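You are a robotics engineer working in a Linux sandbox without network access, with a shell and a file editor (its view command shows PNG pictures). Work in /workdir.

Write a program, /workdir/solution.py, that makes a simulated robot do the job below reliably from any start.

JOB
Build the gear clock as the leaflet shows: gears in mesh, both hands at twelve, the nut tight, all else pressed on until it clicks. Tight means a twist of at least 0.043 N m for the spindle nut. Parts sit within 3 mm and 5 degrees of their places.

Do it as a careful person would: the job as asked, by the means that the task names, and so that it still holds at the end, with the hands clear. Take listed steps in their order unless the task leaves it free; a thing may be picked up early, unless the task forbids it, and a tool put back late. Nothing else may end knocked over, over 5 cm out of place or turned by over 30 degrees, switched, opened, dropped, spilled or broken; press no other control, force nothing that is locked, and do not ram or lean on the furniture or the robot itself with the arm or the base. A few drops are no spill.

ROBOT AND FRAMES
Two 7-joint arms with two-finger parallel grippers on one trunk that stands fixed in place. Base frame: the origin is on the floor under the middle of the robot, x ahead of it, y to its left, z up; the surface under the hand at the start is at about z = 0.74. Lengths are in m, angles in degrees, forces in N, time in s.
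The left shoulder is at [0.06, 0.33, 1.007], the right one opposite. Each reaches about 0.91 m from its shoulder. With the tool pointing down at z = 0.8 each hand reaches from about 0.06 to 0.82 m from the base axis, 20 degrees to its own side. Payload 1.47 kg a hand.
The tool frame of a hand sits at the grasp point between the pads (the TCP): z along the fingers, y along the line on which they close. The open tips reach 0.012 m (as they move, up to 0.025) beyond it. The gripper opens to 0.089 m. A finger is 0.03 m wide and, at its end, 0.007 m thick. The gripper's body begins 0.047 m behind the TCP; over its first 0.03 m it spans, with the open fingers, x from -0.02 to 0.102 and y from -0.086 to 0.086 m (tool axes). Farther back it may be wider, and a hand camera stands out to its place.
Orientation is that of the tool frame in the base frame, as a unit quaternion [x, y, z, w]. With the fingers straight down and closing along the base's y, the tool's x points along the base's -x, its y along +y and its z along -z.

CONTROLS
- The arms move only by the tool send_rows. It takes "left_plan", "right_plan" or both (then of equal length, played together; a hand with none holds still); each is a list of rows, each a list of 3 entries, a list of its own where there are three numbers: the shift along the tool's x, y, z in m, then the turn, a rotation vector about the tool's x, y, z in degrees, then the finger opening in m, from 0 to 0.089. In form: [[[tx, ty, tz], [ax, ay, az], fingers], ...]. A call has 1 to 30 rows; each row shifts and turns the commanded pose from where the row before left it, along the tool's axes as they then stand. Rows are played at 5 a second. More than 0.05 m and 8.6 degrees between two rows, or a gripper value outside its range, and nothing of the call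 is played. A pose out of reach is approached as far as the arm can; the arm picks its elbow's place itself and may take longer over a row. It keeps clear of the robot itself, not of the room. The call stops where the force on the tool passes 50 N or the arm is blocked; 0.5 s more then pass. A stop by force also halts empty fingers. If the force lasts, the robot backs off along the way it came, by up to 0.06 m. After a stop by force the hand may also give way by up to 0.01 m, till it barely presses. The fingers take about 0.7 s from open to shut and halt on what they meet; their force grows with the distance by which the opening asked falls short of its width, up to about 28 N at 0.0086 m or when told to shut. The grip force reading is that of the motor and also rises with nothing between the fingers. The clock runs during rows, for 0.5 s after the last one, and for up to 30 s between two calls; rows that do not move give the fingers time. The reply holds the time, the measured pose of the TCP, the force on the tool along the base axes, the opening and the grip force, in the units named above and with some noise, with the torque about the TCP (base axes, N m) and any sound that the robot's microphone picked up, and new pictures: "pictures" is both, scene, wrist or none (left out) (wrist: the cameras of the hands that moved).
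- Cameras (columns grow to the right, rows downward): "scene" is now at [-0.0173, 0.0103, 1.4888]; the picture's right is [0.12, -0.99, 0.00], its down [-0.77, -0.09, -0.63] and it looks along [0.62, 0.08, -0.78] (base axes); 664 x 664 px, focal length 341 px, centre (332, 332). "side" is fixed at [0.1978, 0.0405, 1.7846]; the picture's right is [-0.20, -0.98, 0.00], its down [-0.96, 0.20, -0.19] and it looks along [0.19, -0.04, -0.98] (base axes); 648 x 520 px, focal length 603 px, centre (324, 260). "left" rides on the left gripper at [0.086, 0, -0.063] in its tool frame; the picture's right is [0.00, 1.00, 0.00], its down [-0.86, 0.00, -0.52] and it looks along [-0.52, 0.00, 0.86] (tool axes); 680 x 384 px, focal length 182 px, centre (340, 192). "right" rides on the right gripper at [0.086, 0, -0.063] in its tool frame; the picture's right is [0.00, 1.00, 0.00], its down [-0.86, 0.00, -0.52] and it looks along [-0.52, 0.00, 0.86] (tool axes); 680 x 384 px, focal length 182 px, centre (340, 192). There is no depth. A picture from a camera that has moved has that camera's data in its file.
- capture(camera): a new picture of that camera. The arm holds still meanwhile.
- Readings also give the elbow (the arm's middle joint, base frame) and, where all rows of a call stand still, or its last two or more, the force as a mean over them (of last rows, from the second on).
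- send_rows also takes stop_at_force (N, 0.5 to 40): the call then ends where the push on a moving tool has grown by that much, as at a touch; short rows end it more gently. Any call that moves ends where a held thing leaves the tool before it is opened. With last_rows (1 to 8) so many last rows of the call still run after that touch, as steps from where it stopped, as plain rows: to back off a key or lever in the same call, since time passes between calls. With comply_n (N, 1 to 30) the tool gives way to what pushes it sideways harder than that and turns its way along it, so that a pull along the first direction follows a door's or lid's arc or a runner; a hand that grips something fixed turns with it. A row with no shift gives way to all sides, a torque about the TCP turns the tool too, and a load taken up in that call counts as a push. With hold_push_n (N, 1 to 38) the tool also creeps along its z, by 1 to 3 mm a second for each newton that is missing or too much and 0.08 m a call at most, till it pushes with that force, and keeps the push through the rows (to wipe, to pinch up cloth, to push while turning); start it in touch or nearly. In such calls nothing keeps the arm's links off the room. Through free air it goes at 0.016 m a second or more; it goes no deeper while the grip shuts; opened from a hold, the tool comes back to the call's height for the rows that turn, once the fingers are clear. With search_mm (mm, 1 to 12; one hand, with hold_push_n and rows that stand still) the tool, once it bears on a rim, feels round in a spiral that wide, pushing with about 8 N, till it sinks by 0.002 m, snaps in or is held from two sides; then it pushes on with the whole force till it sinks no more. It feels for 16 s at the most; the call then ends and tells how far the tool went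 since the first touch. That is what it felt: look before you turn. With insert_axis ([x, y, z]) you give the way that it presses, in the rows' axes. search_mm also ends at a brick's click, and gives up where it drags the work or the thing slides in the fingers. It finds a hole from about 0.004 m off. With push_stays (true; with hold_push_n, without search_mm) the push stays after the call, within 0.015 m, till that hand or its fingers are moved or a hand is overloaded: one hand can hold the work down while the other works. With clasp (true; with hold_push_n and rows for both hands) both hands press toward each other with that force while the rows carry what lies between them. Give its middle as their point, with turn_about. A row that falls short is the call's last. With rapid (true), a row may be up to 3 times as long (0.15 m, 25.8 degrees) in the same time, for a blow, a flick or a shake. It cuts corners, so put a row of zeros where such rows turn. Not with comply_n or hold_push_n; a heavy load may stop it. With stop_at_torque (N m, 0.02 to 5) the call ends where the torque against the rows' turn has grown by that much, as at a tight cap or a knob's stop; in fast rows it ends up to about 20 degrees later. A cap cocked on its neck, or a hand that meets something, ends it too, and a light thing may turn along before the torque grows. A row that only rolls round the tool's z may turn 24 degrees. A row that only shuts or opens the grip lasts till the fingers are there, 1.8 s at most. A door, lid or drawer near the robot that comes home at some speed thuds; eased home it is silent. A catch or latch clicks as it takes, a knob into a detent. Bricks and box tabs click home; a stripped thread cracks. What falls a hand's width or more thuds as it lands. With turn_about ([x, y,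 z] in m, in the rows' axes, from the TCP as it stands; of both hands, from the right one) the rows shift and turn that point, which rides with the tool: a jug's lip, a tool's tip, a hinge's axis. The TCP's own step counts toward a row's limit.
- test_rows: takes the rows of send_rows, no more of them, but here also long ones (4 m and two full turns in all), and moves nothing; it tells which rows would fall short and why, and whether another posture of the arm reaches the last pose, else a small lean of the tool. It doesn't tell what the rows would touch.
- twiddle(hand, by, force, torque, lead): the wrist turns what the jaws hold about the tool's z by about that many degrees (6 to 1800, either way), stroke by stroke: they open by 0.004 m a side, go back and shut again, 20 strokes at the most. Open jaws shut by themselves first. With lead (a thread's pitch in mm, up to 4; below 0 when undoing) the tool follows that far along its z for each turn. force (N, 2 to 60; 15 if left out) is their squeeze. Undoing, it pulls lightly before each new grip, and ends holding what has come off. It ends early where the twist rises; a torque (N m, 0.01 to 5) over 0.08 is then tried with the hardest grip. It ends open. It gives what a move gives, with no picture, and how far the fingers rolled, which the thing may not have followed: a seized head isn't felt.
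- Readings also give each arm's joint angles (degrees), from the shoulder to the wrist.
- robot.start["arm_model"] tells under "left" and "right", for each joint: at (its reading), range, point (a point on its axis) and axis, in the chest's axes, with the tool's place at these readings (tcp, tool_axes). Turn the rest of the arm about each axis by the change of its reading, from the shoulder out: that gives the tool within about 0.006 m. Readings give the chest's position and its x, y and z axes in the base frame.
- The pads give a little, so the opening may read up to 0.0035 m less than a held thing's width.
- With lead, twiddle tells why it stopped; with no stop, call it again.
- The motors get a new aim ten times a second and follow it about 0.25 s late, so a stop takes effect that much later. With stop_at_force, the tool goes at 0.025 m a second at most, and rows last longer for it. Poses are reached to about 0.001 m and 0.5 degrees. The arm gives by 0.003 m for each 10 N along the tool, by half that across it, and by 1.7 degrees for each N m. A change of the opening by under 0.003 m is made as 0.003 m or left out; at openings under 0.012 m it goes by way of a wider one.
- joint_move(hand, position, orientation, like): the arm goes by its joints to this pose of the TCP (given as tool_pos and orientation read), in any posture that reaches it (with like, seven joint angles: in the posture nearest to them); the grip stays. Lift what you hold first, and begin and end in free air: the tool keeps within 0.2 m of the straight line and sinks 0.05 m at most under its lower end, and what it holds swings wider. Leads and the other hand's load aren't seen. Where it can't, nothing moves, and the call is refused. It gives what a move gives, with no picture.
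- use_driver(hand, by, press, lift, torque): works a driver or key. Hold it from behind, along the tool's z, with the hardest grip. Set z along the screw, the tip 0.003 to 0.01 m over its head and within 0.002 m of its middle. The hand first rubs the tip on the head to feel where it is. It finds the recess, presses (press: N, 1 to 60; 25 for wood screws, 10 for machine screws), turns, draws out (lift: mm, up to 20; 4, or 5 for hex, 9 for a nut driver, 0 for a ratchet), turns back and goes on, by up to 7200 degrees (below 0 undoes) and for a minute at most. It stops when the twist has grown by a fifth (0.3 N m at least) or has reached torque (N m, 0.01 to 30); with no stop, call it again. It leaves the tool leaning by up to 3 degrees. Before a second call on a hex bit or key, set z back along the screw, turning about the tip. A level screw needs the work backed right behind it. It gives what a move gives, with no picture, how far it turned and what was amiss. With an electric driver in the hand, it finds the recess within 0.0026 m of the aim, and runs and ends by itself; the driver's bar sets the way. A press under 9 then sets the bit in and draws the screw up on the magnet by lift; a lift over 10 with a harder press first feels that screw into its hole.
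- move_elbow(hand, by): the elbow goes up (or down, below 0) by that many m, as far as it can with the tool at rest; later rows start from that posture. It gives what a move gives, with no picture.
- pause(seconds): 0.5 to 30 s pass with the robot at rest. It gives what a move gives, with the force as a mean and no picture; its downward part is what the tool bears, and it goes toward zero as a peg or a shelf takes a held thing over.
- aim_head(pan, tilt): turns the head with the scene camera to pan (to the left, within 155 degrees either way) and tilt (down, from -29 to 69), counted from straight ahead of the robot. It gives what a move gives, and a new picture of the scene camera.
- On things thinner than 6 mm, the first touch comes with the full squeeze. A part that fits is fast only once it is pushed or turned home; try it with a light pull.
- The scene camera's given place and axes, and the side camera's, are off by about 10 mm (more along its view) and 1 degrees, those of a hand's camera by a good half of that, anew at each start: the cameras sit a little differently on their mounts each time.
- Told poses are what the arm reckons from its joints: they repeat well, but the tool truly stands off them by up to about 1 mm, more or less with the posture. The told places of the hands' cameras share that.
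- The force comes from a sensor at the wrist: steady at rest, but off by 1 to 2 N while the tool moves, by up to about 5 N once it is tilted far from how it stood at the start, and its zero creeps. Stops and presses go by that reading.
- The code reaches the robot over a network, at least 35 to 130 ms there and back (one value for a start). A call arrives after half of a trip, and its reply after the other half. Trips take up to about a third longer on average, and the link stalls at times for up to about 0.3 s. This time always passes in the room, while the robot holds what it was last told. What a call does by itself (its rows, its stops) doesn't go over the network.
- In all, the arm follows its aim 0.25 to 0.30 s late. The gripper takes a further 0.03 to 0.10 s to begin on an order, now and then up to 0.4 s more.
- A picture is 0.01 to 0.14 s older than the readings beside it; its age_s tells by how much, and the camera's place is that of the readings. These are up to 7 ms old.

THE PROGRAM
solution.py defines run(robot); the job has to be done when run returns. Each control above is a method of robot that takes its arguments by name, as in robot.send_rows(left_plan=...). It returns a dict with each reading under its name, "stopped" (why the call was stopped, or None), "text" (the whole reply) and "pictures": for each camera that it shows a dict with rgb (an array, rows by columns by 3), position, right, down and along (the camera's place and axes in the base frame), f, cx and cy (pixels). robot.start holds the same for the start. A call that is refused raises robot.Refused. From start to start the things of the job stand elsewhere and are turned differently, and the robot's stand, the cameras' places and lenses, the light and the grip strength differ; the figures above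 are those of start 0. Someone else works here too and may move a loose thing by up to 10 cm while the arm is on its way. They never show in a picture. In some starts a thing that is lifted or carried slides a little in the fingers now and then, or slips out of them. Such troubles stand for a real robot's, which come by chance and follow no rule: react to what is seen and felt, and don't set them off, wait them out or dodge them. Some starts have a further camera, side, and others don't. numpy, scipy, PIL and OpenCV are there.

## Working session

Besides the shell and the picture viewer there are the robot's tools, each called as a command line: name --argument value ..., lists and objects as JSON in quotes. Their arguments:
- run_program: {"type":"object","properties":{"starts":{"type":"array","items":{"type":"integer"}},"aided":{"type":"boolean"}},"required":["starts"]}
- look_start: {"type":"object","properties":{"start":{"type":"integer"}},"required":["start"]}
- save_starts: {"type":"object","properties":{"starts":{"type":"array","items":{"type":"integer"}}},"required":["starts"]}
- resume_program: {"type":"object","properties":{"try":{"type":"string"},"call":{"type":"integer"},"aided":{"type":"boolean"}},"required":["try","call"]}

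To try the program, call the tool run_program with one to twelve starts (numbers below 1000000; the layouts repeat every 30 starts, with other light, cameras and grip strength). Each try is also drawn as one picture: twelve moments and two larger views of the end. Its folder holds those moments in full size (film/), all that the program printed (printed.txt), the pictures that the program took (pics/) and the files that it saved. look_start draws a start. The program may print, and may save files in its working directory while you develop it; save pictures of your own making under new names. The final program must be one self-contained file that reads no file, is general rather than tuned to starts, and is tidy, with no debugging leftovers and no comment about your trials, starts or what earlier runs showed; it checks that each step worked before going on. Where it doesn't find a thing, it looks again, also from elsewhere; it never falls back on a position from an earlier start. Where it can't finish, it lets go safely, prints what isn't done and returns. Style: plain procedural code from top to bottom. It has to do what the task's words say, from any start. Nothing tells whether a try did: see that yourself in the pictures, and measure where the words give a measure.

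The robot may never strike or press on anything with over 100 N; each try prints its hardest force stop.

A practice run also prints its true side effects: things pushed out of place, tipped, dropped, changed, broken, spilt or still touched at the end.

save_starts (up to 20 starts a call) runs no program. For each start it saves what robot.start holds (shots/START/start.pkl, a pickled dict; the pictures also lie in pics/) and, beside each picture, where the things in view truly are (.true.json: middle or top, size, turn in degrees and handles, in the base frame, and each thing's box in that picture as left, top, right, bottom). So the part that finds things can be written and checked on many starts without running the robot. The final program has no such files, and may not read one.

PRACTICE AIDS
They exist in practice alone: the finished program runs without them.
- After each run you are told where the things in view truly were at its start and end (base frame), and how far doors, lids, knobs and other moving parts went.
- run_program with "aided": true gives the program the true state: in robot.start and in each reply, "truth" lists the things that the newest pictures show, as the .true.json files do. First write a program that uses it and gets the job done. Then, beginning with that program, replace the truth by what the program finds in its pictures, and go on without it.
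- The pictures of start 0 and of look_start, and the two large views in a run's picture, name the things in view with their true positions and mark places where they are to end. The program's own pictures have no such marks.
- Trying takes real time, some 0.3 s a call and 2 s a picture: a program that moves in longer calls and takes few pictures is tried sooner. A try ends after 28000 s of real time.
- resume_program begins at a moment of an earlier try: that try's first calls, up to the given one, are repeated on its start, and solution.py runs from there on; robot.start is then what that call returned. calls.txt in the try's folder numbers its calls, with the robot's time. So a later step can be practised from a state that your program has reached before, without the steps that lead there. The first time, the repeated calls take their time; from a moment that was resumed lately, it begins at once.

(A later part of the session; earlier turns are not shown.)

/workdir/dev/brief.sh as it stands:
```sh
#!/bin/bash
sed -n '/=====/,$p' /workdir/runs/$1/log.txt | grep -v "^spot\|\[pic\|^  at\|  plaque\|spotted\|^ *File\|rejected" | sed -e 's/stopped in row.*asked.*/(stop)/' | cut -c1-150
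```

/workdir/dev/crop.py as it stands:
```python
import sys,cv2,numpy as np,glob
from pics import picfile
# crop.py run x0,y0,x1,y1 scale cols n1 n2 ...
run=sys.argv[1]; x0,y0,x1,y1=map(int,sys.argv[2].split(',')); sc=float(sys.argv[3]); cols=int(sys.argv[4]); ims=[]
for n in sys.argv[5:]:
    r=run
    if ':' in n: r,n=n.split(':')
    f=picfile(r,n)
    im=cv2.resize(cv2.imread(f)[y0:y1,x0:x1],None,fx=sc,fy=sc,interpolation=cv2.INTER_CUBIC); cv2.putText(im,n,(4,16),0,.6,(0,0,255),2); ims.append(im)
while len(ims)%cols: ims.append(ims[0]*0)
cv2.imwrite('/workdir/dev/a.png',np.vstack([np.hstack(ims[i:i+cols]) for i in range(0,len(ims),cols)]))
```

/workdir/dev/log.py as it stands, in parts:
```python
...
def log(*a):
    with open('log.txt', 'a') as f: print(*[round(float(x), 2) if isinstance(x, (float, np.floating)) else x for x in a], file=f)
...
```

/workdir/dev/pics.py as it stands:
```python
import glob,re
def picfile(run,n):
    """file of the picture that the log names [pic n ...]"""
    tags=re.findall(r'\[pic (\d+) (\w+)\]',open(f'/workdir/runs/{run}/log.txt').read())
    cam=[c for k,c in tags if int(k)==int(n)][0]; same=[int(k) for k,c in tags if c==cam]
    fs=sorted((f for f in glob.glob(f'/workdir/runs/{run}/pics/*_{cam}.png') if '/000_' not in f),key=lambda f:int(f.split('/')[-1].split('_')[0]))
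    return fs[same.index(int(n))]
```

View /workdir/dev/a.png

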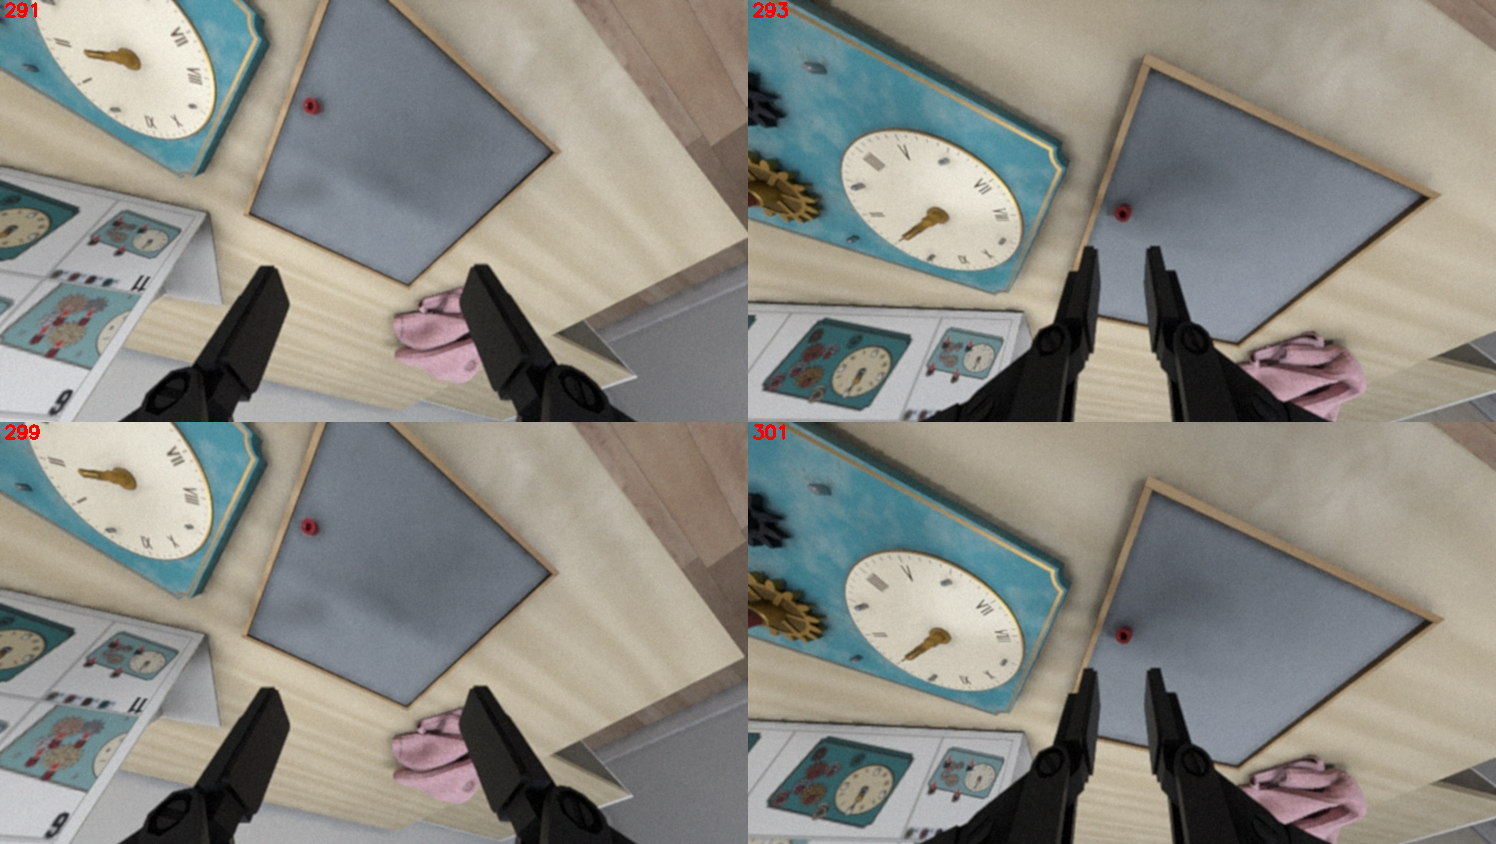

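```bash
cd /workdir/dev; python3 crop.py 019_start32 310,165,370,225 8 2 293 301; cat ../runs/019_start32/calls.txt | sed -n 246,262p; cat ../runs/019_start32/printed.txt
```

```text
246 362.1 s send_rows
247 362.2 s capture
248 363.3 s send_rows
249 365.9 s send_rows
250 370.4 s send_rows
251 371.4 s send_rows
252 372.6 s send_rows
253 373.9 s send_rows
254 375.9 s send_rows
255 377.1 s send_rows
256 379.0 s send_rows
257 380.2 s send_rows
258 383.0 s send_rows
259 383.1 s capture
260 384.8 s send_rows
261 384.9 s capture
262 386.2 s send_rows
Not done: cap, pearl, pearl, pearl, pearl, hour hand, minute hand, nut, cream rose, pink rose, brown rose, teal rose
```

View /workdir/dev/a.png

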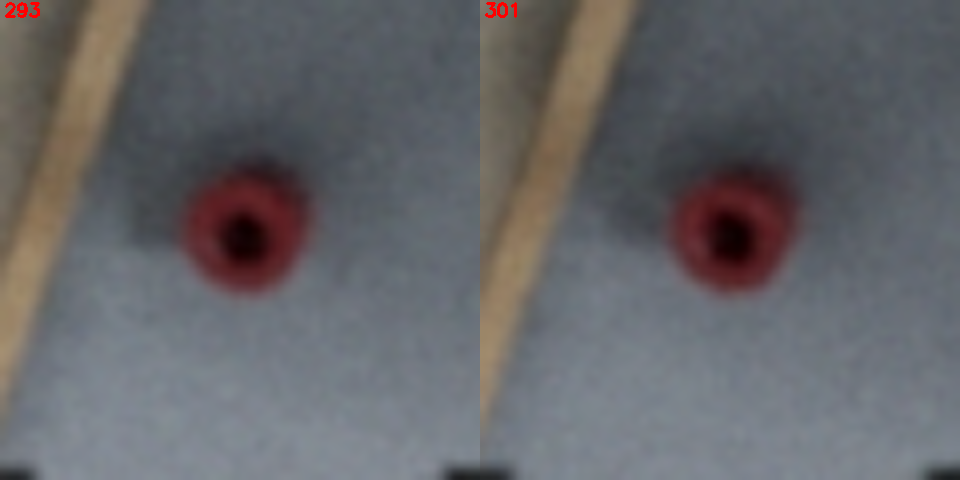

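run_program --starts '[0,1,3,4]'

```text
start 0: the program ran to its end; ended at 1478 s after 1034 calls; force stops 0; side effects: none; picture: runs/020_start0/film.png
truly, at the start (base frame, m): clock plaque middle [0.419, 0.086, 0.764], turned 174.0 degrees; brass gear middle [0.368, 0.277, 0.752], turned 22.0 degrees; silver gear middle [0.366, 0.357, 0.752], turned -13.0 degrees; copper gear middle [0.448, 0.359, 0.752], turned 8.0 degrees; black gear middle [0.45, 0.277, 0.752], turned -20.0 degrees; red axle cap middle [0.35, 0.427, 0.752], turned -90.0 degrees; red axle cap middle [0.396, 0.427, 0.752], turned -90.0 degrees; red axle cap middle [0.442, 0.427, 0.752], turned -90.0 degrees; red axle cap middle [0.488, 0.427, 0.752], turned -90.0 degrees; hour pearl middle [0.366, -0.136, 0.753], turned -97.0 degrees; hour pearl middle [0.36, -0.188, 0.753], turned -97.0 degrees; hour pearl middle [0.354, -0.239, 0.753], turned -97.0 degrees; hour pearl middle [0.348, -0.291, 0.753], turned -97.0 degrees; cream rose stud middle [0.413, -0.196, 0.756], turned -97.0 degrees; pink rose stud middle [0.4, -0.311, 0.756], turned -97.0 degrees; brown rose stud middle [0.42, -0.138, 0.756], turned -97.0 degrees
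truly, at the end (base frame, m): clock plaque middle [0.419, 0.088, 0.764], turned 175.0 degrees; brass gear middle [0.373, 0.054, 0.766], turned -20.0 degrees; silver gear middle [0.336, 0.072, 0.766], turned -48.0 degrees; copper gear middle [0.343, 0.109, 0.766], turned -38.0 degrees; black gear middle [0.378, 0.118, 0.766], turned -39.0 degrees; red axle cap middle [0.343, 0.11, 0.779], turned -146.0 degrees; red axle cap middle [0.378, 0.119, 0.78], turned -143.0 degrees; red axle cap middle [0.336, 0.072, 0.78], turned -140.0 degrees; red axle cap middle [0.373, 0.054, 0.779], turned -106.0 degrees; hour pearl middle [0.48, 0.126, 0.768], turned -87.0 degrees; hour pearl middle [0.429, 0.083, 0.768], turned -76.0 degrees; hour pearl middle [0.472, 0.032, 0.768], turned -69.0 degrees; hour pearl middle [0.523, 0.075, 0.768], turned -60.0 degrees; cream rose stud middle [0.413, -0.196, 0.756], turned -97.0 degrees; pink rose stud middle [0.4, -0.311, 0.756], turned -97.0 degrees; brown rose stud middle [0.42, -0.138, 0.756], turned -97.0 degrees
Not done: nut, cream rose, pink rose, brown rose, teal rose

start 1: the program ran to its end; ended at 1154 s after 758 calls; force stops 0; side effects: none; picture: runs/020_start1/film.png
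truly, at the start (base frame, m): clock plaque middle [0.477, -0.018, 0.764], turned 17.0 degrees; brass gear middle [0.418, 0.227, 0.752], turned 22.0 degrees; silver gear middle [0.416, 0.307, 0.752], turned -13.0 degrees; copper gear middle [0.498, 0.309, 0.752], turned 8.0 degrees; black gear middle [0.5, 0.227, 0.752], turned -20.0 degrees; red axle cap middle [0.4, 0.377, 0.752], turned -90.0 degrees; red axle cap middle [0.446, 0.377, 0.752], turned -90.0 degrees; red axle cap middle [0.492, 0.377, 0.752], turned -90.0 degrees; red axle cap middle [0.538, 0.377, 0.752], turned -90.0 degrees; hour pearl middle [0.402, -0.195, 0.753], turned -90.0 degrees; hour pearl middle [0.402, -0.247, 0.753], turned -90.0 degrees; hour pearl middle [0.402, -0.299, 0.753], turned -90.0 degrees; hour pearl middle [0.402, -0.351, 0.753], turned -90.0 degrees; cream rose stud middle [0.456, -0.249, 0.756], turned -90.0 degrees; pink rose stud middle [0.456, -0.365, 0.756], turned -90.0 degrees; brown rose stud middle [0.456, -0.191, 0.756], turned -90.0 degrees
truly, at the end (base frame, m): clock plaque middle [0.472, -0.018, 0.764], turned 17.0 degrees; brass gear middle [0.502, 0.03, 0.766], turned -17.0 degrees; silver gear middle [0.543, 0.027, 0.766], turned -49.0 degrees; copper gear middle [0.551, -0.01, 0.766], turned -12.0 degrees; black gear middle [0.521, -0.031, 0.766], turned -20.0 degrees; red axle cap middle [0.521, -0.032, 0.779], turned -145.0 degrees; red axle cap middle [0.55, -0.01, 0.779], turned -135.0 degrees; red axle cap middle [0.502, 0.03, 0.779], turned -126.0 degrees; red axle cap middle [0.543, 0.028, 0.779], turned -124.0 degrees; hour pearl middle [0.37, -0.044, 0.768], turned -76.0 degrees; hour pearl middle [0.402, 0.014, 0.768], turned -70.0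 degrees; hour pearl middle [0.461, -0.018, 0.768], turned -62.0 degrees; hour pearl middle [0.429, -0.076, 0.768], turned -41.0 degrees; cream rose stud middle [0.456, -0.249, 0.756], turned -90.0 degrees; pink rose stud middle [0.456, -0.365, 0.756], turned -90.0 degrees; brown rose stud middle [0.456, -0.191, 0.756], turned -90.0 degrees
Not done: nut, cream rose, pink rose, brown rose, teal rose

start 3: the program ran to its end; ended at 1027 s after 681 calls; force stops 0; side effects: none; picture: runs/020_start3/film.png
truly, at the start (base frame, m): clock plaque middle [0.382, 0.001, 0.764], turned -158.0 degrees; brass gear middle [0.307, 0.233, 0.752], turned 19.0 degrees; silver gear middle [0.31, 0.313, 0.752], turned -16.0 degrees; copper gear middle [0.392, 0.311, 0.752], turned 5.0 degrees; black gear middle [0.389, 0.229, 0.752], turned -23.0 degrees; red axle cap middle [0.297, 0.384, 0.752], turned -93.0 degrees; red axle cap middle [0.343, 0.382, 0.752], turned -93.0 degrees; red axle cap middle [0.389, 0.379, 0.752], turned -93.0 degrees; red axle cap middle [0.435, 0.377, 0.752], turned -93.0 degrees; hour pearl middle [0.302, -0.195, 0.753], turned -90.0 degrees; hour pearl middle [0.302, -0.247, 0.753], turned -90.0 degrees; hour pearl middle [0.302, -0.299, 0.753], turned -90.0 degrees; hour pearl middle [0.302, -0.351, 0.753], turned -90.0 degrees; cream rose stud middle [0.356, -0.249, 0.756], turned -90.0 degrees; pink rose stud middle [0.356, -0.365, 0.756], turned -90.0 degrees; brown rose stud middle [0.356, -0.191, 0.756], turned -90.0 degrees
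truly, at the end (base frame, m): clock plaque middle [0.38, 0.0, 0.764], turned -159.0 degrees; brass gear middle [0.355, -0.05, 0.766], turned -1.0 degrees; silver gear middle [0.314, -0.052, 0.766], turned -46.0 degrees; copper gear middle [0.304, -0.015, 0.766], turned -18.0 degrees; black gear middle [0.331, 0.009, 0.766], turned -40.0 degrees; red axle cap middle [0.331, 0.009, 0.779], turned -146.0 degrees; red axle cap middle [0.314, -0.051, 0.779], turned -156.0 degrees; red axle cap middle [0.355, -0.05, 0.779], turned -142.0 degrees; red axle cap middle [0.303, -0.015, 0.779], turned -132.0 degrees; hour pearl middle [0.392, 0.0, 0.768], turned -72.0 degrees; hour pearl middle [0.453, -0.026, 0.768], turned -70.0 degrees; hour pearl middle [0.419, 0.061, 0.768], turned -56.0 degrees; hour pearl middle [0.48, 0.035, 0.768], turned -43.0 degrees; cream rose stud middle [0.356, -0.249, 0.756], turned -90.0 degrees; pink rose stud middle [0.356, -0.365, 0.756], turned -90.0 degrees; brown rose stud middle [0.356, -0.191, 0.756], turned -90.0 degrees
Not done: nut, cream rose, pink rose, brown rose, teal rose

start 4: the program ran to its end; ended at 1177 s after 816 calls; force stops 0; side effects: none; picture: runs/020_start4/film.png
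truly, at the start (base frame, m): clock plaque middle [0.592, -0.076, 0.764], turned 170.0 degrees; brass gear middle [0.511, 0.179, 0.752], turned 22.0 degrees; silver gear middle [0.509, 0.259, 0.752], turned -13.0 degrees; copper gear middle [0.591, 0.261, 0.752], turned 8.0 degrees; black gear middle [0.593, 0.179, 0.752], turned -20.0 degrees; red axle cap middle [0.493, 0.329, 0.752], turned -90.0 degrees; red axle cap middle [0.539, 0.329, 0.752], turned -90.0 degrees; red axle cap middle [0.585, 0.329, 0.752], turned -90.0 degrees; red axle cap middle [0.631, 0.328, 0.752], turned -90.0 degrees; hour pearl middle [0.502, -0.245, 0.753], turned -90.0 degrees; hour pearl middle [0.502, -0.297, 0.753], turned -90.0 degrees; hour pearl middle [0.502, -0.349, 0.753], turned -90.0 degrees; hour pearl middle [0.502, -0.401, 0.753], turned -90.0 degrees; cream rose stud middle [0.556, -0.299, 0.756], turned -90.0 degrees; pink rose stud middle [0.556, -0.415, 0.756], turned -90.0 degrees; brown rose stud middle [0.556, -0.241, 0.756], turned -90.0 degrees
truly, at the end (base frame, m): clock plaque middle [0.593, -0.074, 0.764], turned 170.0 degrees; brass gear middle [0.545, -0.105, 0.766], turned 1.0 degrees; silver gear middle [0.509, -0.085, 0.766], turned -60.0 degrees; copper gear middle [0.519, -0.047, 0.766], turned -16.0 degrees; black gear middle [0.555, -0.041, 0.766], turned -46.0 degrees; red axle cap middle [0.555, -0.041, 0.779], turned -125.0 degrees; red axle cap middle [0.509, -0.084, 0.779], turned -127.0 degrees; red axle cap middle [0.545, -0.105, 0.779], turned -124.0 degrees; red axle cap middle [0.519, -0.047, 0.779], turned -129.0 degrees; hour pearl middle [0.696, -0.096, 0.768], turned -81.0 degrees; hour pearl middle [0.641, -0.134, 0.768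], turned -71.0 degrees; hour pearl middle [0.603, -0.08, 0.768], turned -54.0 degrees; hour pearl middle [0.657, -0.042, 0.768], turned -53.0 degrees; cream rose stud middle [0.556, -0.299, 0.756], turned -90.0 degrees; pink rose stud middle [0.556, -0.415, 0.756], turned -90.0 degrees; brown rose stud middle [0.556, -0.241, 0.756], turned -90.0 degrees
Not done: nut, cream rose, pink rose, brown rose, teal rose
```

```bash
cd /workdir && for s in 0 1 3 4; do echo "#### $s"; dev/brief.sh 020_start$s | sed -n '/hour hand/,$p' | grep -v survey | head -62; done
```

```text
#### 0
===== hour hand call 548
  felt 0.01 yaw -26.07
  grip 16.1 [ -0.33   0.6  -27.9   19.62] [ 485.34 -150.07  744.6 ]
  held [ -0.4    0.29 -27.9   21.19] change [-0.07 -0.31 -0.    1.57] score 0.45
  sunk 17.15 foot 12.85 xy err [ 0.17 -0.05]
  pushed on: foot 5.35
  seen 0.72 [0.9  0.12 4.5 ] lacks -1.07
  touch: foot 5.68 gap 10.9 False
   !! snap None
  pressed [-1.3 -2.  14.7] foot 4.28 True
  seen 0.71 [0.27 0.27 4.5 ] lacks -0.87
===== minute hand call 588
  felt 0.08 yaw -26.97
  grip 13.3 [  0.12   0.6  -28.2   19.96] [ 479.08 -201.6   744.7 ]
  held [ -0.13   0.37 -28.2   19.84] change [-0.25 -0.23 -0.   -0.12] score 0.43
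  sunk 14.71 foot 15.29 xy err [0.22 0.26]
  seen 0.72 [-0.1   0.25 15.1 ] lacks -2.3
TURN on pin -2.3
  seen 0.67 [-0.13  0.22 15.1 ] lacks 1.27
  touch: foot 15.2 gap 8.8 False
   !! snap None
  pressed [-1.1 -0.6 14.1] foot 13.9 True
  seen 0.64 [ 0.08  0.   13.6 ] lacks 0.96
===== nut call 640
  felt 0.2 yaw -27.89
  grip 14.0 [  0.43   0.6  -27.7   27.77] [ 474.87 -255.93  744.9 ]
  held [  0.13   0.73 -27.7   27.77] change [-0.3   0.13  0.   -0.  ] score 0.58
  sunk 1.73 foot 28.27 xy err [ 0.3 -0.3]
  touch: foot 31.47 gap 0.0 False
  stroke 0 gap 14.0 zero 0.02 0.02 [ 0.49 -0.39  0.16]
  stroke 1 gap 13.6 zero 0.01 0.02 [ 0.09 -0.29  0.06]
  stroke 2 gap 13.6 zero 0.02 0.01 [ 0.19 -0.19  0.06]
  stroke 3 gap 13.6 zero 0.02 0.0 [-0.11 -0.29  0.26]
  stroke 4 gap 14.0 zero 0.01 0.01 [ 0.09 -0.19  0.06]
  stroke 5 gap 14.0 zero 0.02 0.02 [0.49 0.01 0.36]
  stroke 6 gap 13.6 zero 0.02 0.03 [0.59 0.21 0.06]
  stroke 7 gap 13.6 zero 0.02 0.02 [ 0.09 -0.19 -0.24]
  stroke 8 gap 13.6 zero 0.01 0.0 [-0.16 -0.76  0.08]
  stroke 9 gap 14.0 zero 0.02 0.01 [ 0.34 -0.36  0.38]
  stroke 10 gap 14.0 zero 0.02 0.02 [ 1.04 -0.16  0.78]
  stroke 11 gap 13.6 zero 0.01 0.03 [ 0.14 -0.26 -0.02]
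  stroke 12 gap 13.6 zero 0.02 0.01 [0.24 0.04 0.18]
  stroke 13 gap 14.0 zero 0.02 0.01 [ 0.24 -0.06 -0.22]
  stroke 14 gap 14.0 zero 0.01 0.02 [0.14 0.04 0.28]
   !! None (stop)
   resists -0.04 -99.66 (stop)
  stroke 15 gap 13.6 zero 0.02 -0.01 [ 0.04 -0.06  0.08]
   twist 0.01 13.6
   twist 0.01 13.6
   twist 0.01 13.6
   twist -0.04 14.0
   twist -0.01 14.0
   twist 0.03 14.0
   twist 0.02 14.0
   twist -0.01 14.0
   !! None (stop)
   resists -0.05 3.55 (stop)
  stroke 16 gap 14.0 zero 0.02 0.02 [ 0.5  -0.62  0.43]
   twist 0.03 14.0
   twist 0.01 14.0
   twist 0.01 13.6
   twist 0.0 13.6
#### 1
===== hour hand call 462
  felt -0.23 yaw -89.54
  grip 16.9 [  0.39   0.6  -27.9   88.64] [ 521.67 -193.7   745.6 ]
  held [  0.02   0.83 -27.9   87.03] change [-0.37  0.23 -0.   -1.61] score 0.52
  sunk 15.93 foot 14.07 xy err [0.27 0.47]
  pushed on: foot 13.87
  seen 0.63 [0.89 0.05 4.5 ] lacks -5.92
TURN on pin -5.92
  seen 0.65 [ 0.75 -0.44  4.5 ] lacks -0.01
  touch: foot 5.21 gap 11.2 False
   !! snap None
  pressed [-2.7 -1.7 15.6] foot 3.81 True
  seen 0.67 [0.8 0.3 3. ] lacks 0.05
===== minute hand call 518
  felt 0.5 yaw -99.7
  grip 13.7 [  0.23   0.6  -27.7   99.84] [ 521.34 -245.97  745.9 ]
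  held [ -0.32   0.66 -27.7  101.32] change [-0.55  0.06 -0.    1.48] score 0.59
  sunk 13.4 foot 16.6 xy err [-0.06  0.08]
  pushed on: foot 16.5
  seen 0.64 [-0.25 -0.03 15.1 ] lacks 1.74
  touch: foot 15.16 gap 9.4 False
   !! snap None
  pressed [-0.9 -0.6 16.2] foot 13.56 True
  seen 0.56 [ 0.09 -0.17 13.6 ] lacks 0.96
===== nut call 578
  felt -0.78 yaw -32.35
  grip 13.7 [ -0.81   0.6  -27.5   32.27] [ 523.61 -300.74  744.6 ]
  held [ -1.23   0.36 -27.5   32.27] change [-0.42 -0.24 -0.   -0.  ] score 0.5
  sunk 1.97 foot 28.03 xy err [ 0.  -0.9]
  touch: foot 31.26 gap 0.0 False
  stroke 0 gap 13.7 zero 0.02 0.0 [ 0.09 -0.61  0.42]
  stroke 1 gap 13.7 zero 0.02 0.01 [ 0.09 -0.71 -0.18]
  stroke 2 gap 14.0 zero 0.02 0.0 [ 0.09 -0.01  0.22]
  stroke 3 gap 14.0 zero 0.01 0.01 [0.09 0.29 0.52]
  stroke 4 gap 14.0 zero 0.01 0.02 [-0.41  0.39  0.22]
  stroke 5 gap 14.0 zero 0.02 0.02 [-0.01  0.49  0.52]
  stroke 6 gap 13.7 zero 0.0 0.01 [-0.01 -0.21  0.12]
  stroke 7 gap 13.7 zero 0.01 0.02 [-0.31 -0.61  0.32]
  stroke 8 gap 13.7 zero 0.0 -0.01 [ 0.32 -0.19 -0.63]
  stroke 9 gap 13.7 zero 0.01 0.0 [-0.08 -0.29  0.37]
   !! None (stop)
   resists -0.01 -13.55 (stop)
  stroke 10 gap 13.7 zero 0.01 0.0 [ 0.22  0.01 -0.43]
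   twist 0.0 13.7
   twist -0.01 13.7
   twist 0.0 13.7
   twist 0.0 13.7
   twist -0.01 13.7
   twist 0.0 13.7
  stroke 11 gap 14.0 zero 0.0 0.0 [0.02 0.91 0.47]
  stroke 12 gap 13.7 zero 0.01 0.0 [ 0.22  1.01 -0.03]
  stroke 13 gap 13.7 zero 0.0 -0.01 [0.02 0.21 0.27]
  stroke 14 gap 13.7 zero 0.01 0.0 [0.32 0.51 0.17]
  stroke 15 gap 13.7 zero 0.0 0.0 [-0.38  0.31  0.27]
  stroke 16 gap 14.0 zero 0.01 0.01 [ 0.44 -0.62  0.24]
   !! None (stop)
   resists -0.04 -0.46 (stop)
  stroke 17 gap 13.7 zero 0.01 0.04 [ 0.74 -0.02  0.64]
   twist 0.05 13.7
   twist 0.05 13.7
   twist 0.03 13.7
   twist 0.06 13.7
#### 3
===== hour hand call 452
  felt -0.45 yaw -21.56
  grip 15.6 [  0.47   0.6  -27.7   22.33] [ 421.79 -195.34  745.1 ]
  held [  1.2    0.38 -27.7   22.74] change [ 0.74 -0.22 -0.    0.41] score 0.44
  sunk 16.92 foot 13.08 xy err [-0.2  0.8]
  pushed on: foot 12.88
  seen 0.52 [-0.38  0.7  13.5 ] lacks -2.23
TURN on pin -2.23
  seen 0.61 [0.84 0.28 4.5 ] lacks 1.46
  touch: foot 5.43 gap 10.9 False
   !! snap None
  pressed [-1.  -2.4 15.3] foot 4.23 True
  seen 0.63 [-0.15  0.17  4.5 ] lacks 0.33
===== minute hand call 497
  felt -0.6 yaw -27.08
  grip 13.3 [ -0.04   0.6  -27.7   27.45] [ 421.85 -247.21  745.2 ]
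  held [ -0.18   0.4  -27.7   20.73] change [-0.14 -0.2  -0.   -6.72] score 0.41
  sunk 7.79 foot 22.21 xy err [0.3  1.03]
  pushed on: foot 15.21
  seen 0.57 [ 0.01  0.17 15.1 ] lacks -1.58
  touch: foot 15.02 gap 10.1 False
   !! snap None
  pressed [-0.8 -1.2 10.7] foot 13.22 True
  seen 0.52 [-0.56  0.01 15.1 ] lacks -0.93
===== nut call 536
  felt -0.36 yaw -35.41
  grip 13.7 [ -0.36   0.6  -27.4   35.53] [ 423.68 -300.98  745.5 ]
  held [ -0.83   0.52 -27.4   35.53] change [-0.48 -0.08  0.   -0.  ] score 0.6
  sunk 2.07 foot 27.93 xy err [-0.36  0.01]
  touch: foot 31.41 gap 0.0 False
  stroke 0 gap 13.7 zero 0.03 0.02 [-0.1  -0.37  0.54]
  stroke 1 gap 14.0 zero 0.02 0.02 [ 1.   -1.57  0.74]
  stroke 2 gap 14.0 zero 0.02 0.01 [ 0.3  -0.47  0.64]
  stroke 3 gap 14.0 zero 0.02 0.02 [ 0.2  -0.47  0.74]
  stroke 4 gap 13.7 zero 0.03 0.02 [-0.1  -0.27  0.84]
  stroke 5 gap 13.7 zero 0.02 0.02 [ 0.4  -0.07  0.94]
  stroke 6 gap 13.7 zero 0.02 0.01 [ 0.1  -0.07  0.84]
  stroke 7 gap 13.7 zero 0.02 0.02 [0.1  0.03 0.84]
  stroke 8 gap 14.0 zero 0.02 0.02 [-0.   -0.37  0.48]
  stroke 9 gap 14.0 zero 0.02 0.01 [ 0.6  -0.87  0.18]
  stroke 10 gap 13.7 zero 0.02 0.03 [ 0.2  -0.17  0.68]
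  stroke 11 gap 14.0 zero 0.03 0.04 [ 0.1  -0.07  0.48]
  stroke 12 gap 13.7 zero 0.02 0.02 [ 0.2  -0.27  0.28]
  stroke 13 gap 13.7 zero 0.02 0.01 [ 0.1  -0.17  0.38]
  stroke 14 gap 14.0 zero 0.03 0.02 [ 0.2  -0.07  0.48]
  stroke 15 gap 14.0 zero 0.03 0.02 [ 0.3  -0.07  0.78]
   !! None (stop)
   resists -0.06 9.52 (stop)
  stroke 16 gap 13.7 zero 0.02 0.06 [ 0.96  0.27 -0.37]
   twist 0.04 13.7
   twist 0.05 13.7
   twist 0.07 13.7
  touch: foot 26.93 gap 0.0 False
   !! None stopped in row 11 (right hand): the arm was blocked; the commanded pose is now the measured one
   go short right [ 330.   -380.15  978.07] [ 343.  -328.   959.6] [-0.15 -0.31 -6.22] [-118.7, 59.6, 133.5, 148.2, -39.4, 83.2, -96.9]
   !! None stopped in row 2 (right hand): the arm was blocked; the commanded pose is now the measured one
   go short right [ 330.   -380.15  978.07] [ 340.8 -332.8  960.8] [ 0.01 -0.51 -5.86] [-122.4, 57.7, 135.4, 148.6, -37.4, 81.9, -99.3]
#### 4
===== hour hand call 558
  felt 0.03 yaw -12.31
  grip 16.4 [  0.07   0.6  -28.2   12.43] [ 623.95 -243.77  746.  ]
  held [ -0.28   0.78 -28.2   20.32] change [-0.35  0.18 -0.    7.88] score 0.35
  sunk 24.41 foot 5.59 xy err [0.   0.12]
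  seen 0.71 [-0.03 -0.16  6.  ] lacks -0.54
  touch: foot 5.68 gap 11.2 False
   !! snap None
  pressed [-2.5 -1.5 15.2] foot 4.68 True
  seen 0.72 [0.38 0.07 4.5 ] lacks -0.24
===== minute hand call 599
  felt -0.35 yaw -16.5
  grip 13.3 [  0.3    0.6  -27.7   16.51] [ 624.3  -295.66  746.  ]
  held [ -2.33   0.77 -27.7   27.9 ] change [-2.63  0.17 -0.   11.39] score 0.48
  sunk 7.98 foot 22.02 xy err [0.22 0.47]
  pushed on: foot 15.22
  seen 0.68 [-0.24  0.3  15.1 ] lacks -0.49
  touch: foot 15.39 gap 8.4 False
   !! snap None
  pressed [-1.2 -0.7 15.2] foot 13.76 True
  seen 0.63 [ 0.26  0.21 13.6 ] lacks 0.45
===== nut call 644
  felt -0.36 yaw -39.99
  grip 13.9 [  0.58   0.6  -28.    39.88] [ 625.9  -349.84  746.  ]
  held [  0.65   0.78 -28.    39.88] change [ 0.07  0.18 -0.   -0.  ] score 0.57
  sunk 1.84 foot 28.16 xy err [-0.07  0.34]
  touch: foot 31.86 gap 0.0 False
  stroke 0 gap 13.6 zero 0.01 0.0 [ 0.78 -0.84  0.46]
  stroke 1 gap 13.6 zero 0.01 0.01 [ 0.28 -0.24 -0.24]
  stroke 2 gap 13.9 zero 0.0 0.0 [-0.12 -0.04 -0.44]
  stroke 3 gap 13.6 zero -0.01 -0.01 [ 0.08 -0.14 -0.04]
  stroke 4 gap 13.6 zero 0.01 0.01 [ 0.18 -0.24 -0.04]
  stroke 5 gap 13.6 zero 0.01 0.02 [ 0.18 -0.24 -0.44]
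  stroke 6 gap 13.9 zero 0.01 0.01 [-0.12 -0.34 -0.34]
  stroke 7 gap 13.6 zero 0.01 0.0 [ 0.08 -0.14  0.06]
  stroke 8 gap 13.6 zero 0.02 0.02 [ 0.93 -0.71 -0.13]
  stroke 9 gap 13.6 zero 0.0 0.02 [-0.17 -0.81 -0.13]
  stroke 10 gap 13.9 zero 0.02 0.01 [ 0.53 -0.31  0.17]
  stroke 11 gap 13.6 zero 0.01 -0.01 [-0.27 -0.21  0.27]
  stroke 12 gap 13.6 zero 0.0 0.0 [-0.67 -0.01 -0.63]
  stroke 13 gap 13.9 zero 0.01 0.0 [ 0.23 -0.31  0.37]
  stroke 14 gap 13.9 zero -0.01 0.0 [-0.17 -0.21  0.17]
  stroke 15 gap 13.9 zero 0.0 0.0 [-0.47 -0.11 -0.33]
  stroke 16 gap 13.6 zero 0.0 0.0 [ 0.11 -0.62 -0.15]
  stroke 17 gap 13.9 zero 0.0 0.01 [ 0.31  0.28 -0.05]
   !! None (stop)
   resists -0.04 -58.0 (stop)
  stroke 18 gap 13.6 zero -0.01 0.04 [ 0.01 -0.12 -0.15]
   twist 0.07 13.6
  touch: foot 27.35 gap 0.0 False
```

```bash
cd /workdir && for s in 0 1; do echo "#### $s"; dev/brief.sh 020_start$s | sed -n '/stroke 15/,$p' | grep -v "survey\|(stop)$" | awk '/twist/{printf "%s ",$2; next}{print}' | head -40; done; for s in 0 1 3 4; do dev/brief.sh 020_start$s | grep "sunk\|LOST\|failed\|REFIND\|TURN\|PUT\|short\|!! None st" | awk '/sunk/{printf "%s%s ",($2<3?"*":""),$4; next}{print}'; echo; done
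```

```text
#### 0
  stroke 15 gap 13.6 zero 0.02 -0.01 [ 0.04 -0.06  0.08]
0.01 0.01 0.01 -0.04 -0.01 0.03 0.02 -0.01   stroke 16 gap 14.0 zero 0.02 0.02 [ 0.5  -0.62  0.43]
0.03 0.01 0.01 0.0 0.0 0.02 -0.02   stroke 17 gap 14.0 zero 0.02 0.01 [-0.   -0.22  0.43]
0.04 0.0 0.01 0.01 0.04 -0.03   stroke 18 gap 14.0 zero 0.02 0.01 [-0.3  -0.42  0.43]
0.04 0.0 0.02 0.03 0.02 0.02 -0.01   stroke 19 gap 14.0 zero 0.02 0.02 [ 0.4  -0.12  0.33]
0.03 0.0 0.03 0.03 0.0 0.01   stroke 20 gap 14.0 zero 0.03 0.03 [-0.1  -0.42  0.23]
-0.03 0.0 0.02 0.01 0.02 -0.06   stroke 21 gap 14.0 zero 0.03 0.03 [-0.   -0.32  0.43]
0.0 -0.04 0.04 0.01 0.01 -0.04   stroke 22 gap 14.0 zero 0.03 0.03 [-0.   -0.02  0.53]
-0.01 0.0 0.02 0.02 0.01 -0.02   stroke 23 gap 14.0 zero 0.03 0.01 [ 0.2  -0.12  0.13]
0.04 -0.04 0.04 0.02 0.02 0.0   stroke 24 gap 14.0 zero 0.04 0.01 [ 0.09 -0.33  0.3 ]
-0.03 0.0 0.02 -0.01 0.04 -0.02   stroke 25 gap 14.0 zero 0.03 0.05 [0.39 0.07 0.2 ]
0.03 0.02 0.02 0.02 0.02 -0.02   stroke 26 gap 14.0 zero 0.03 0.03 [0.49 0.27 0.1 ]
-0.01 -0.01 0.03 0.0 0.01 0.01   stroke 27 gap 14.0 zero 0.04 0.04 [ 0.29 -0.03 -0.1 ]
-0.04 0.0 0.02 0.02 0.0 0.0   stroke 28 gap 14.0 zero 0.03 0.03 [ 0.29 -0.33 -0.2 ]
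0.01 0.0 0.03 0.01 -0.03 0.0   stroke 29 gap 14.0 zero 0.03 0.04 [-0.61 -0.83 -0.5 ]
-0.02 -0.01 0.03 0.03 0.03 -0.01   stroke 30 gap 14.0 zero 0.03 0.02 [ 0.69 -0.23 -0.5 ]
-0.01 0.0 0.01 0.0 0.03 -0.01   stroke 31 gap 14.0 zero 0.04 0.04 [ 0.19  0.07 -0.1 ]
-0.02 0.0 0.02 0.0 0.02 -0.03    go short right [472.48  79.84 832.3 ] [476.   78.5 831.8] [ 0.2   0.36 -0.11] [10.5, 38.1, 41.5, 97.1, -29.2, 56.6, -125.6]
  stroke 32 gap 14.0 zero 0.03 0.01 [-0.21 -0.68  0.28]
-0.02 0.01 0.03 0.01 0.0 0.02 0.02 0.03 0.03 0.06 0.08   touch: foot 26.88 gap 0.0 False
#### 1
  stroke 15 gap 13.7 zero 0.0 0.0 [-0.38  0.31  0.27]
  stroke 16 gap 14.0 zero 0.01 0.01 [ 0.44 -0.62  0.24]
  stroke 17 gap 13.7 zero 0.01 0.04 [ 0.74 -0.02  0.64]
0.05 0.05 0.03 0.06 0.07   touch: foot 26.54 gap 0.0 False
0.94 *23.65 0.27 1.06 *20.36 *19.36 *19.66 *20.26 *20.36 *20.36 0.76 15.36 15.5 15.29 15.69 *8.31 *7.91 4.31 *7.71 *7.51 4.21 *8.28 *8.88 *7.88 *8.68 *7.98 *8.88 *8.68 4.0 *7.21 4.11 12.85 15.29 TURN on pin -2.3
*28.27    go short right [472.48  79.84 832.3 ] [476.   78.5 831.8] [ 0.2   0.36 -0.11] [10.5, 38.1, 41.5, 97.1, -29.2, 56.6, -125.6]

1.43 8.23 1.34 1.56 15.68 15.86 16.38 15.91 *7.61 *8.71 4.01 3.82 *6.34 2.74 3.72 14.07 TURN on pin -5.92
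16.6 *28.03 
1.44 0.95 2.16 1.63 15.87 14.91 15.93 16.59 2.93 3.67 3.86 3.44 13.08 TURN on pin -2.23
22.21 *27.93    !! None stopped in row 11 (right hand): the arm was blocked; the commanded pose is now the measured one
   go short right [ 330.   -380.15  978.07] [ 343.  -328.   959.6] [-0.15 -0.31 -6.22] [-118.7, 59.6, 133.5, 148.2, -39.4, 83.2, -96.9]
   !! None stopped in row 2 (right hand): the arm was blocked; the commanded pose is now the measured one
   go short right [ 330.   -380.15  978.07] [ 340.8 -332.8  960.8] [ 0.01 -0.51 -5.86] [-122.4, 57.7, 135.4, 148.6, -37.4, 81.9, -99.3]

1.12 *19.49 *20.19 1.59 *19.48 *20.28 *20.98 5.88 1.2 15.94 16.03 16.1 16.06 *7.24 *7.14 3.74 *7.9 *8.5 *8.4 *8.6 *7.7 *7.8 *8.6 3.77 *8.89 *9.09 4.39 *7.84 *9.14 4.34 5.59 22.02 *28.16 
```

View /workdir/runs/020_start3/film.png

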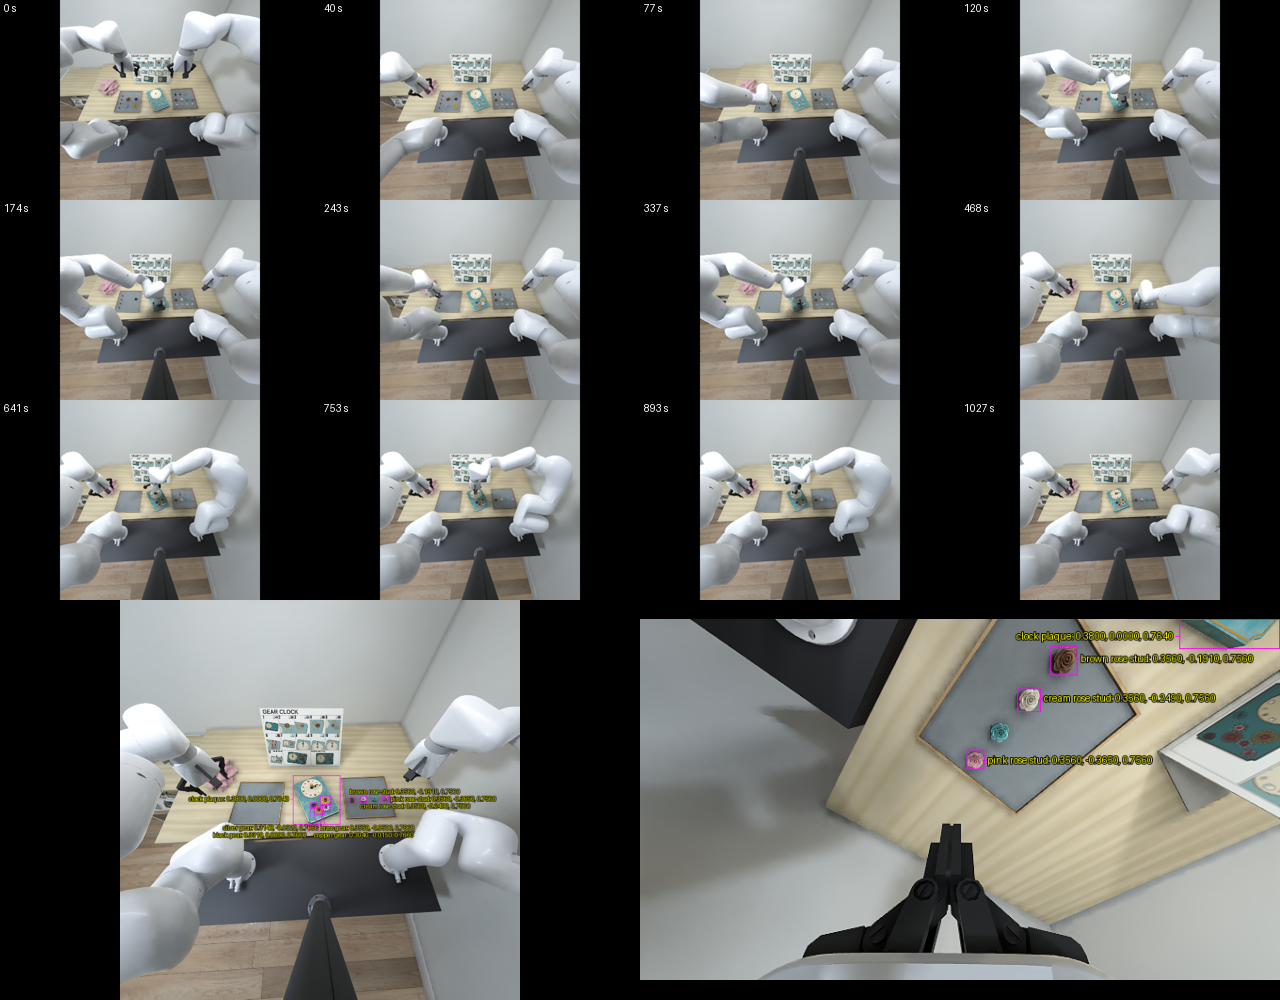

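View /workdir/runs/020_start0/film.png

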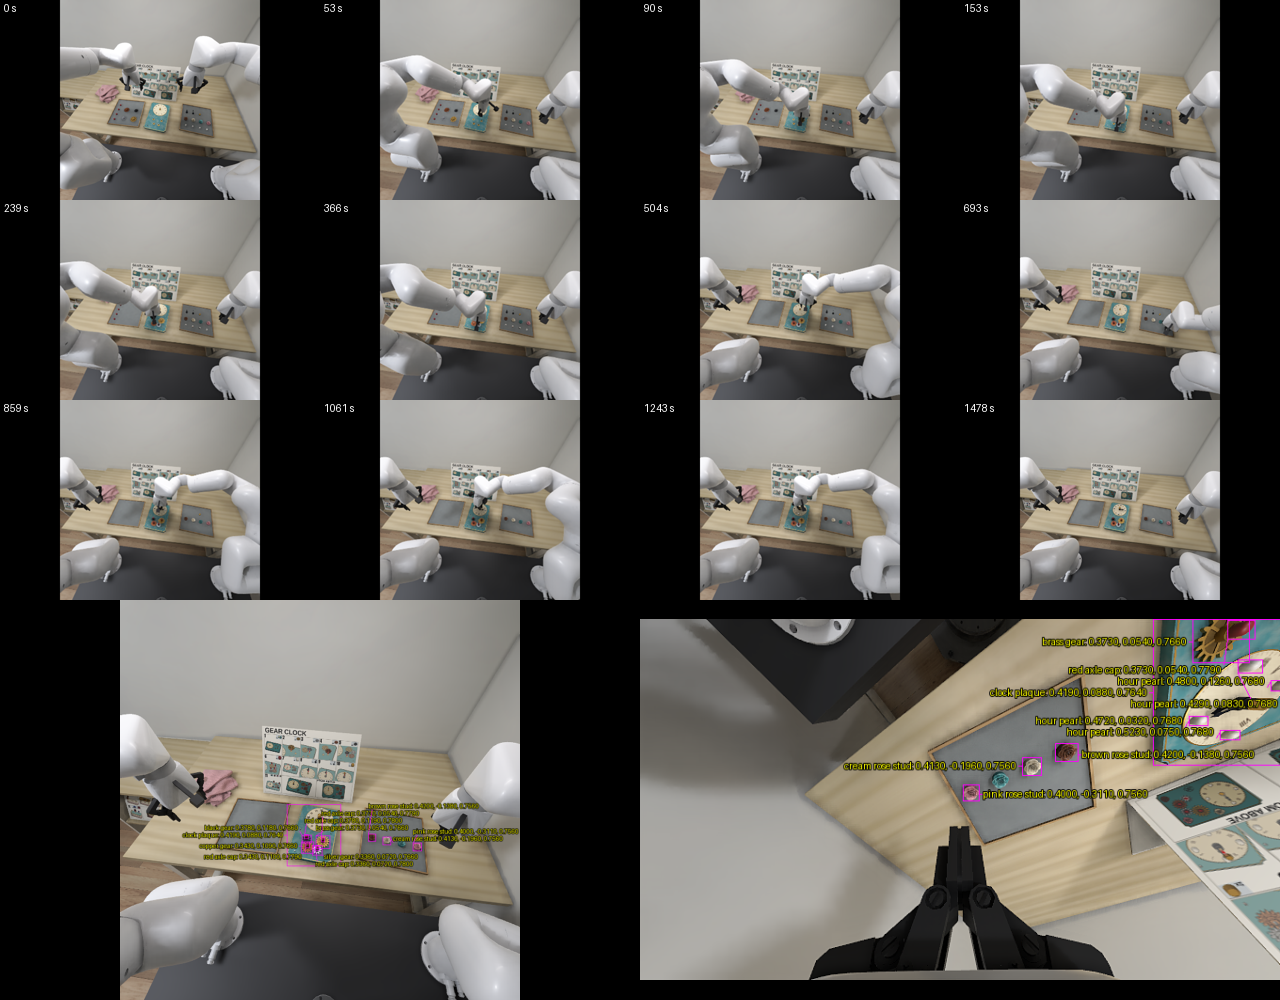

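```bash
cd /workdir && cat > dev/pecks.py <<'EOF'
import re,sys,glob,numpy as np,cv2
K={}
for f in [g for a in sys.argv[1:] for g in glob.glob(f'/workdir/runs/{a}*/log.txt')]:
    name=None
    for l in open(f):
        if l.startswith('====='): name=l.split(' call')[0][6:]; kind=name.split()[-1]
        if l.startswith('  held'): ch=[float(x) for x in re.search(r'change \[(.*?)\]',l).group(1).split()]; first=True
        m=re.match(r'  sunk (\S+) foot (\S+) xy err \[(.*?)\]',l)
        if m:
            s=float(m.group(1)); K.setdefault(kind,[]).append((*map(float,m.group(3).split()),s>(1.5 if kind=='nut' else 3),first,ch[0],ch[1],float(m.group(2)))); first=False
im=np.full((400,1500,3),255,'u1')
for i,(k,v) in enumerate(K.items()):
    v=np.array(v,float); ok=v[:,2]>0; fi=v[:,3]>0
    print(k,len(v),'first try',(ok&fi).sum(),'/',fi.sum(),'ok mean',v[ok,:2].mean(0).round(2),'later ok',v[ok&~fi,:2].mean(0).round(2) if (ok&~fi).any() else '','change',v[fi,4:6].mean(0).round(2),v[fi,4:6].std(0).round(2),'rest',np.median(v[ok,6]),'top',np.median(v[~ok,6]) if (~ok).any() else '')
    c=np.array([125+250*i,200]); cv2.circle(im,tuple(c.tolist()),50,(200,200,200)); cv2.circle(im,tuple(c.tolist()),100,(200,200,200)); cv2.putText(im,k,(int(c[0])-30,30),0,.7,(0,0,0),2)
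    for r in v: cv2.circle(im,tuple((c+[50*r[0],-50*r[1]]).astype(int).tolist()),4,(0,160,0) if r[2] else (0,0,255),-1 if r[3] else 1)
cv2.imwrite('/workdir/dev/a.png',im)
EOF
python3 dev/pecks.py 019 020; for s in 0 4; do dev/brief.sh 020_start$s | sed -n '/= pearl/,/hour hand/p' | grep "held\|sunk\|felt" | cut -c1-110; done | head -60
```

```text
gear 33 first try 16 / 21 ok mean [-0.   -0.14] later ok [0.06 0.09] change [-0.52 -0.02] [1.19 0.39] rest 1.385 top 20.26
cap 20 first try 18 / 19 ok mean [ 0.15 -0.05] later ok [0.12 0.43] change [-0.58  0.1 ] [0.67 0.28] rest 15.91 top 20.83
pearl 44 first try 8 / 18 ok mean [-0.31  0.15] later ok [-0.46  0.04] change [-0.36  0.01] [0.54 0.14] rest 3.84 top 8.129999999999999
hand 8 first try 8 / 8 ok mean [0.12 0.4 ] later ok  change [-0.45 -0.04] [0.9  0.21] rest 14.68 top 
nut 4 first try 4 / 4 ok mean [-0.03 -0.21] later ok  change [-0.28 -0.  ] [0.21 0.17] rest 28.095 top 
  felt -0.84 yaw -27.77
  held [ -0.01   0.55 -27.3   27.66] change [-0.65 -0.05 -0.    0.  ] score 0.42
  sunk -0.51 foot 8.31 xy err [-0.11  0.55]
  sunk -0.11 foot 7.91 xy err [-0.11 -0.35]
  sunk 3.49 foot 4.31 xy err [-1.01 -0.05]
  felt 0.24 yaw -20.66
  held [ -0.86   0.68 -27.3   20.73] change [-0.58  0.08 -0.    0.  ] score 0.43
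  sunk 0.09 foot 7.71 xy err [-0.09  0.  ]
  sunk 0.29 foot 7.51 xy err [-0.39 -0.1 ]
  sunk 3.59 foot 4.21 xy err [-0.59 -0.1 ]
  felt 0.37 yaw -7.69
  held [ -1.43   0.72 -28.     7.68] change [-1.27  0.12 -0.    0.  ] score 0.31
  sunk -0.48 foot 8.28 xy err [-0.64 -0.19]
  sunk -1.08 foot 8.88 xy err [1.16 0.51]
  sunk -0.08 foot 7.88 xy err [-1.04  0.51]
  sunk -0.88 foot 8.68 xy err [0.46 1.21]
  sunk -0.18 foot 7.98 xy err [-0.64 -0.39]
  sunk -1.08 foot 8.88 xy err [-0.24  0.91]
  sunk -0.88 foot 8.68 xy err [ 0.56 -0.49]
  held [ -0.5    0.9  -28.     7.68] change [ 0.93  0.18 -0.    0.  ] score 0.39
  sunk 3.8 foot 4.0 xy err [0.16 0.01]
  felt 0.28 yaw -36.24
  held [  0.13   0.67 -27.2   36.  ] change [ 0.07  0.07 -0.    0.  ] score 0.38
  sunk 0.59 foot 7.21 xy err [-0.29  0.07]
  sunk 3.69 foot 4.11 xy err [0.01 0.27]
  felt 0.57 yaw -40.6
  held [ -1.38   0.63 -27.6   40.6 ] change [-0.42  0.03 -0.    0.  ] score 0.45
  sunk 0.56 foot 7.24 xy err [-0.46 -0.19]
  sunk 0.66 foot 7.14 xy err [-0.31 -0.02]
  sunk 4.06 foot 3.74 xy err [-0.61 -0.36]
  felt 0.03 yaw -49.31
  held [ -0.68   0.6  -27.7   49.39] change [-0.49 -0.   -0.    0.  ] score 0.47
  sunk -0.1 foot 7.9 xy err [-0.33 -0.02]
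  sunk -0.7 foot 8.5 xy err [1.08 0.48]
  sunk -0.6 foot 8.4 xy err [-0.23  0.73]
  sunk -0.8 foot 8.6 xy err [1.06 0.57]
  sunk 0.1 foot 7.7 xy err [-0.4  -0.15]
  sunk -0.0 foot 7.8 xy err [-0.51  0.24]
  sunk -0.8 foot 8.6 xy err [ 1.12 -0.76]
  held [ -0.35   0.58 -27.7   49.39] change [ 0.33 -0.02  0.    0.  ] score 0.42
  sunk 4.03 foot 3.77 xy err [-0.33  0.21]
  felt 0.23 yaw -48.97
  held [ -1.07   0.7  -27.2   49.03] change [-0.83  0.1  -0.    0.  ] score 0.31
  sunk -1.09 foot 8.89 xy err [ 0.73 -0.11]
  sunk -1.29 foot 9.09 xy err [0.68 0.09]
  sunk 3.41 foot 4.39 xy err [-1.23 -0.1 ]
  felt -0.14 yaw -27.97
  held [ -0.54   0.65 -27.2   27.91] change [-0.82  0.05 -0.    0.  ] score 0.45
  sunk -0.04 foot 7.84 xy err [-0.18 -0.1 ]
  sunk -1.34 foot 9.14 xy err [ 1.12 -0.16]
  sunk 3.46 foot 4.34 xy err [-0.94 -0.05]
```

```bash
cd /workdir/dev; for s in 1 3; do sed -n '/= nut/,$p' ../runs/020_start$s/log.txt | grep -o "pic [0-9]*" | head -6 | cut -c5- | tr '\n' ' '; echo; done; python3 crop.py 020_start1 305,150,375,260 4 5 $(sed -n '/= nut/,$p' ../runs/020_start1/log.txt | grep -o "pic [0-9]*" | sed -n 2,6p | cut -c5-) $(sed -n '/= nut/,$p' ../runs/020_start3/log.txt | grep -o "pic [0-9]*" | sed -n 2,6p | cut -c5- | sed 's/^/020_start3:/')
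```

```text
580 582 592 602 611 661 
538 540 550 560 565 607 
```

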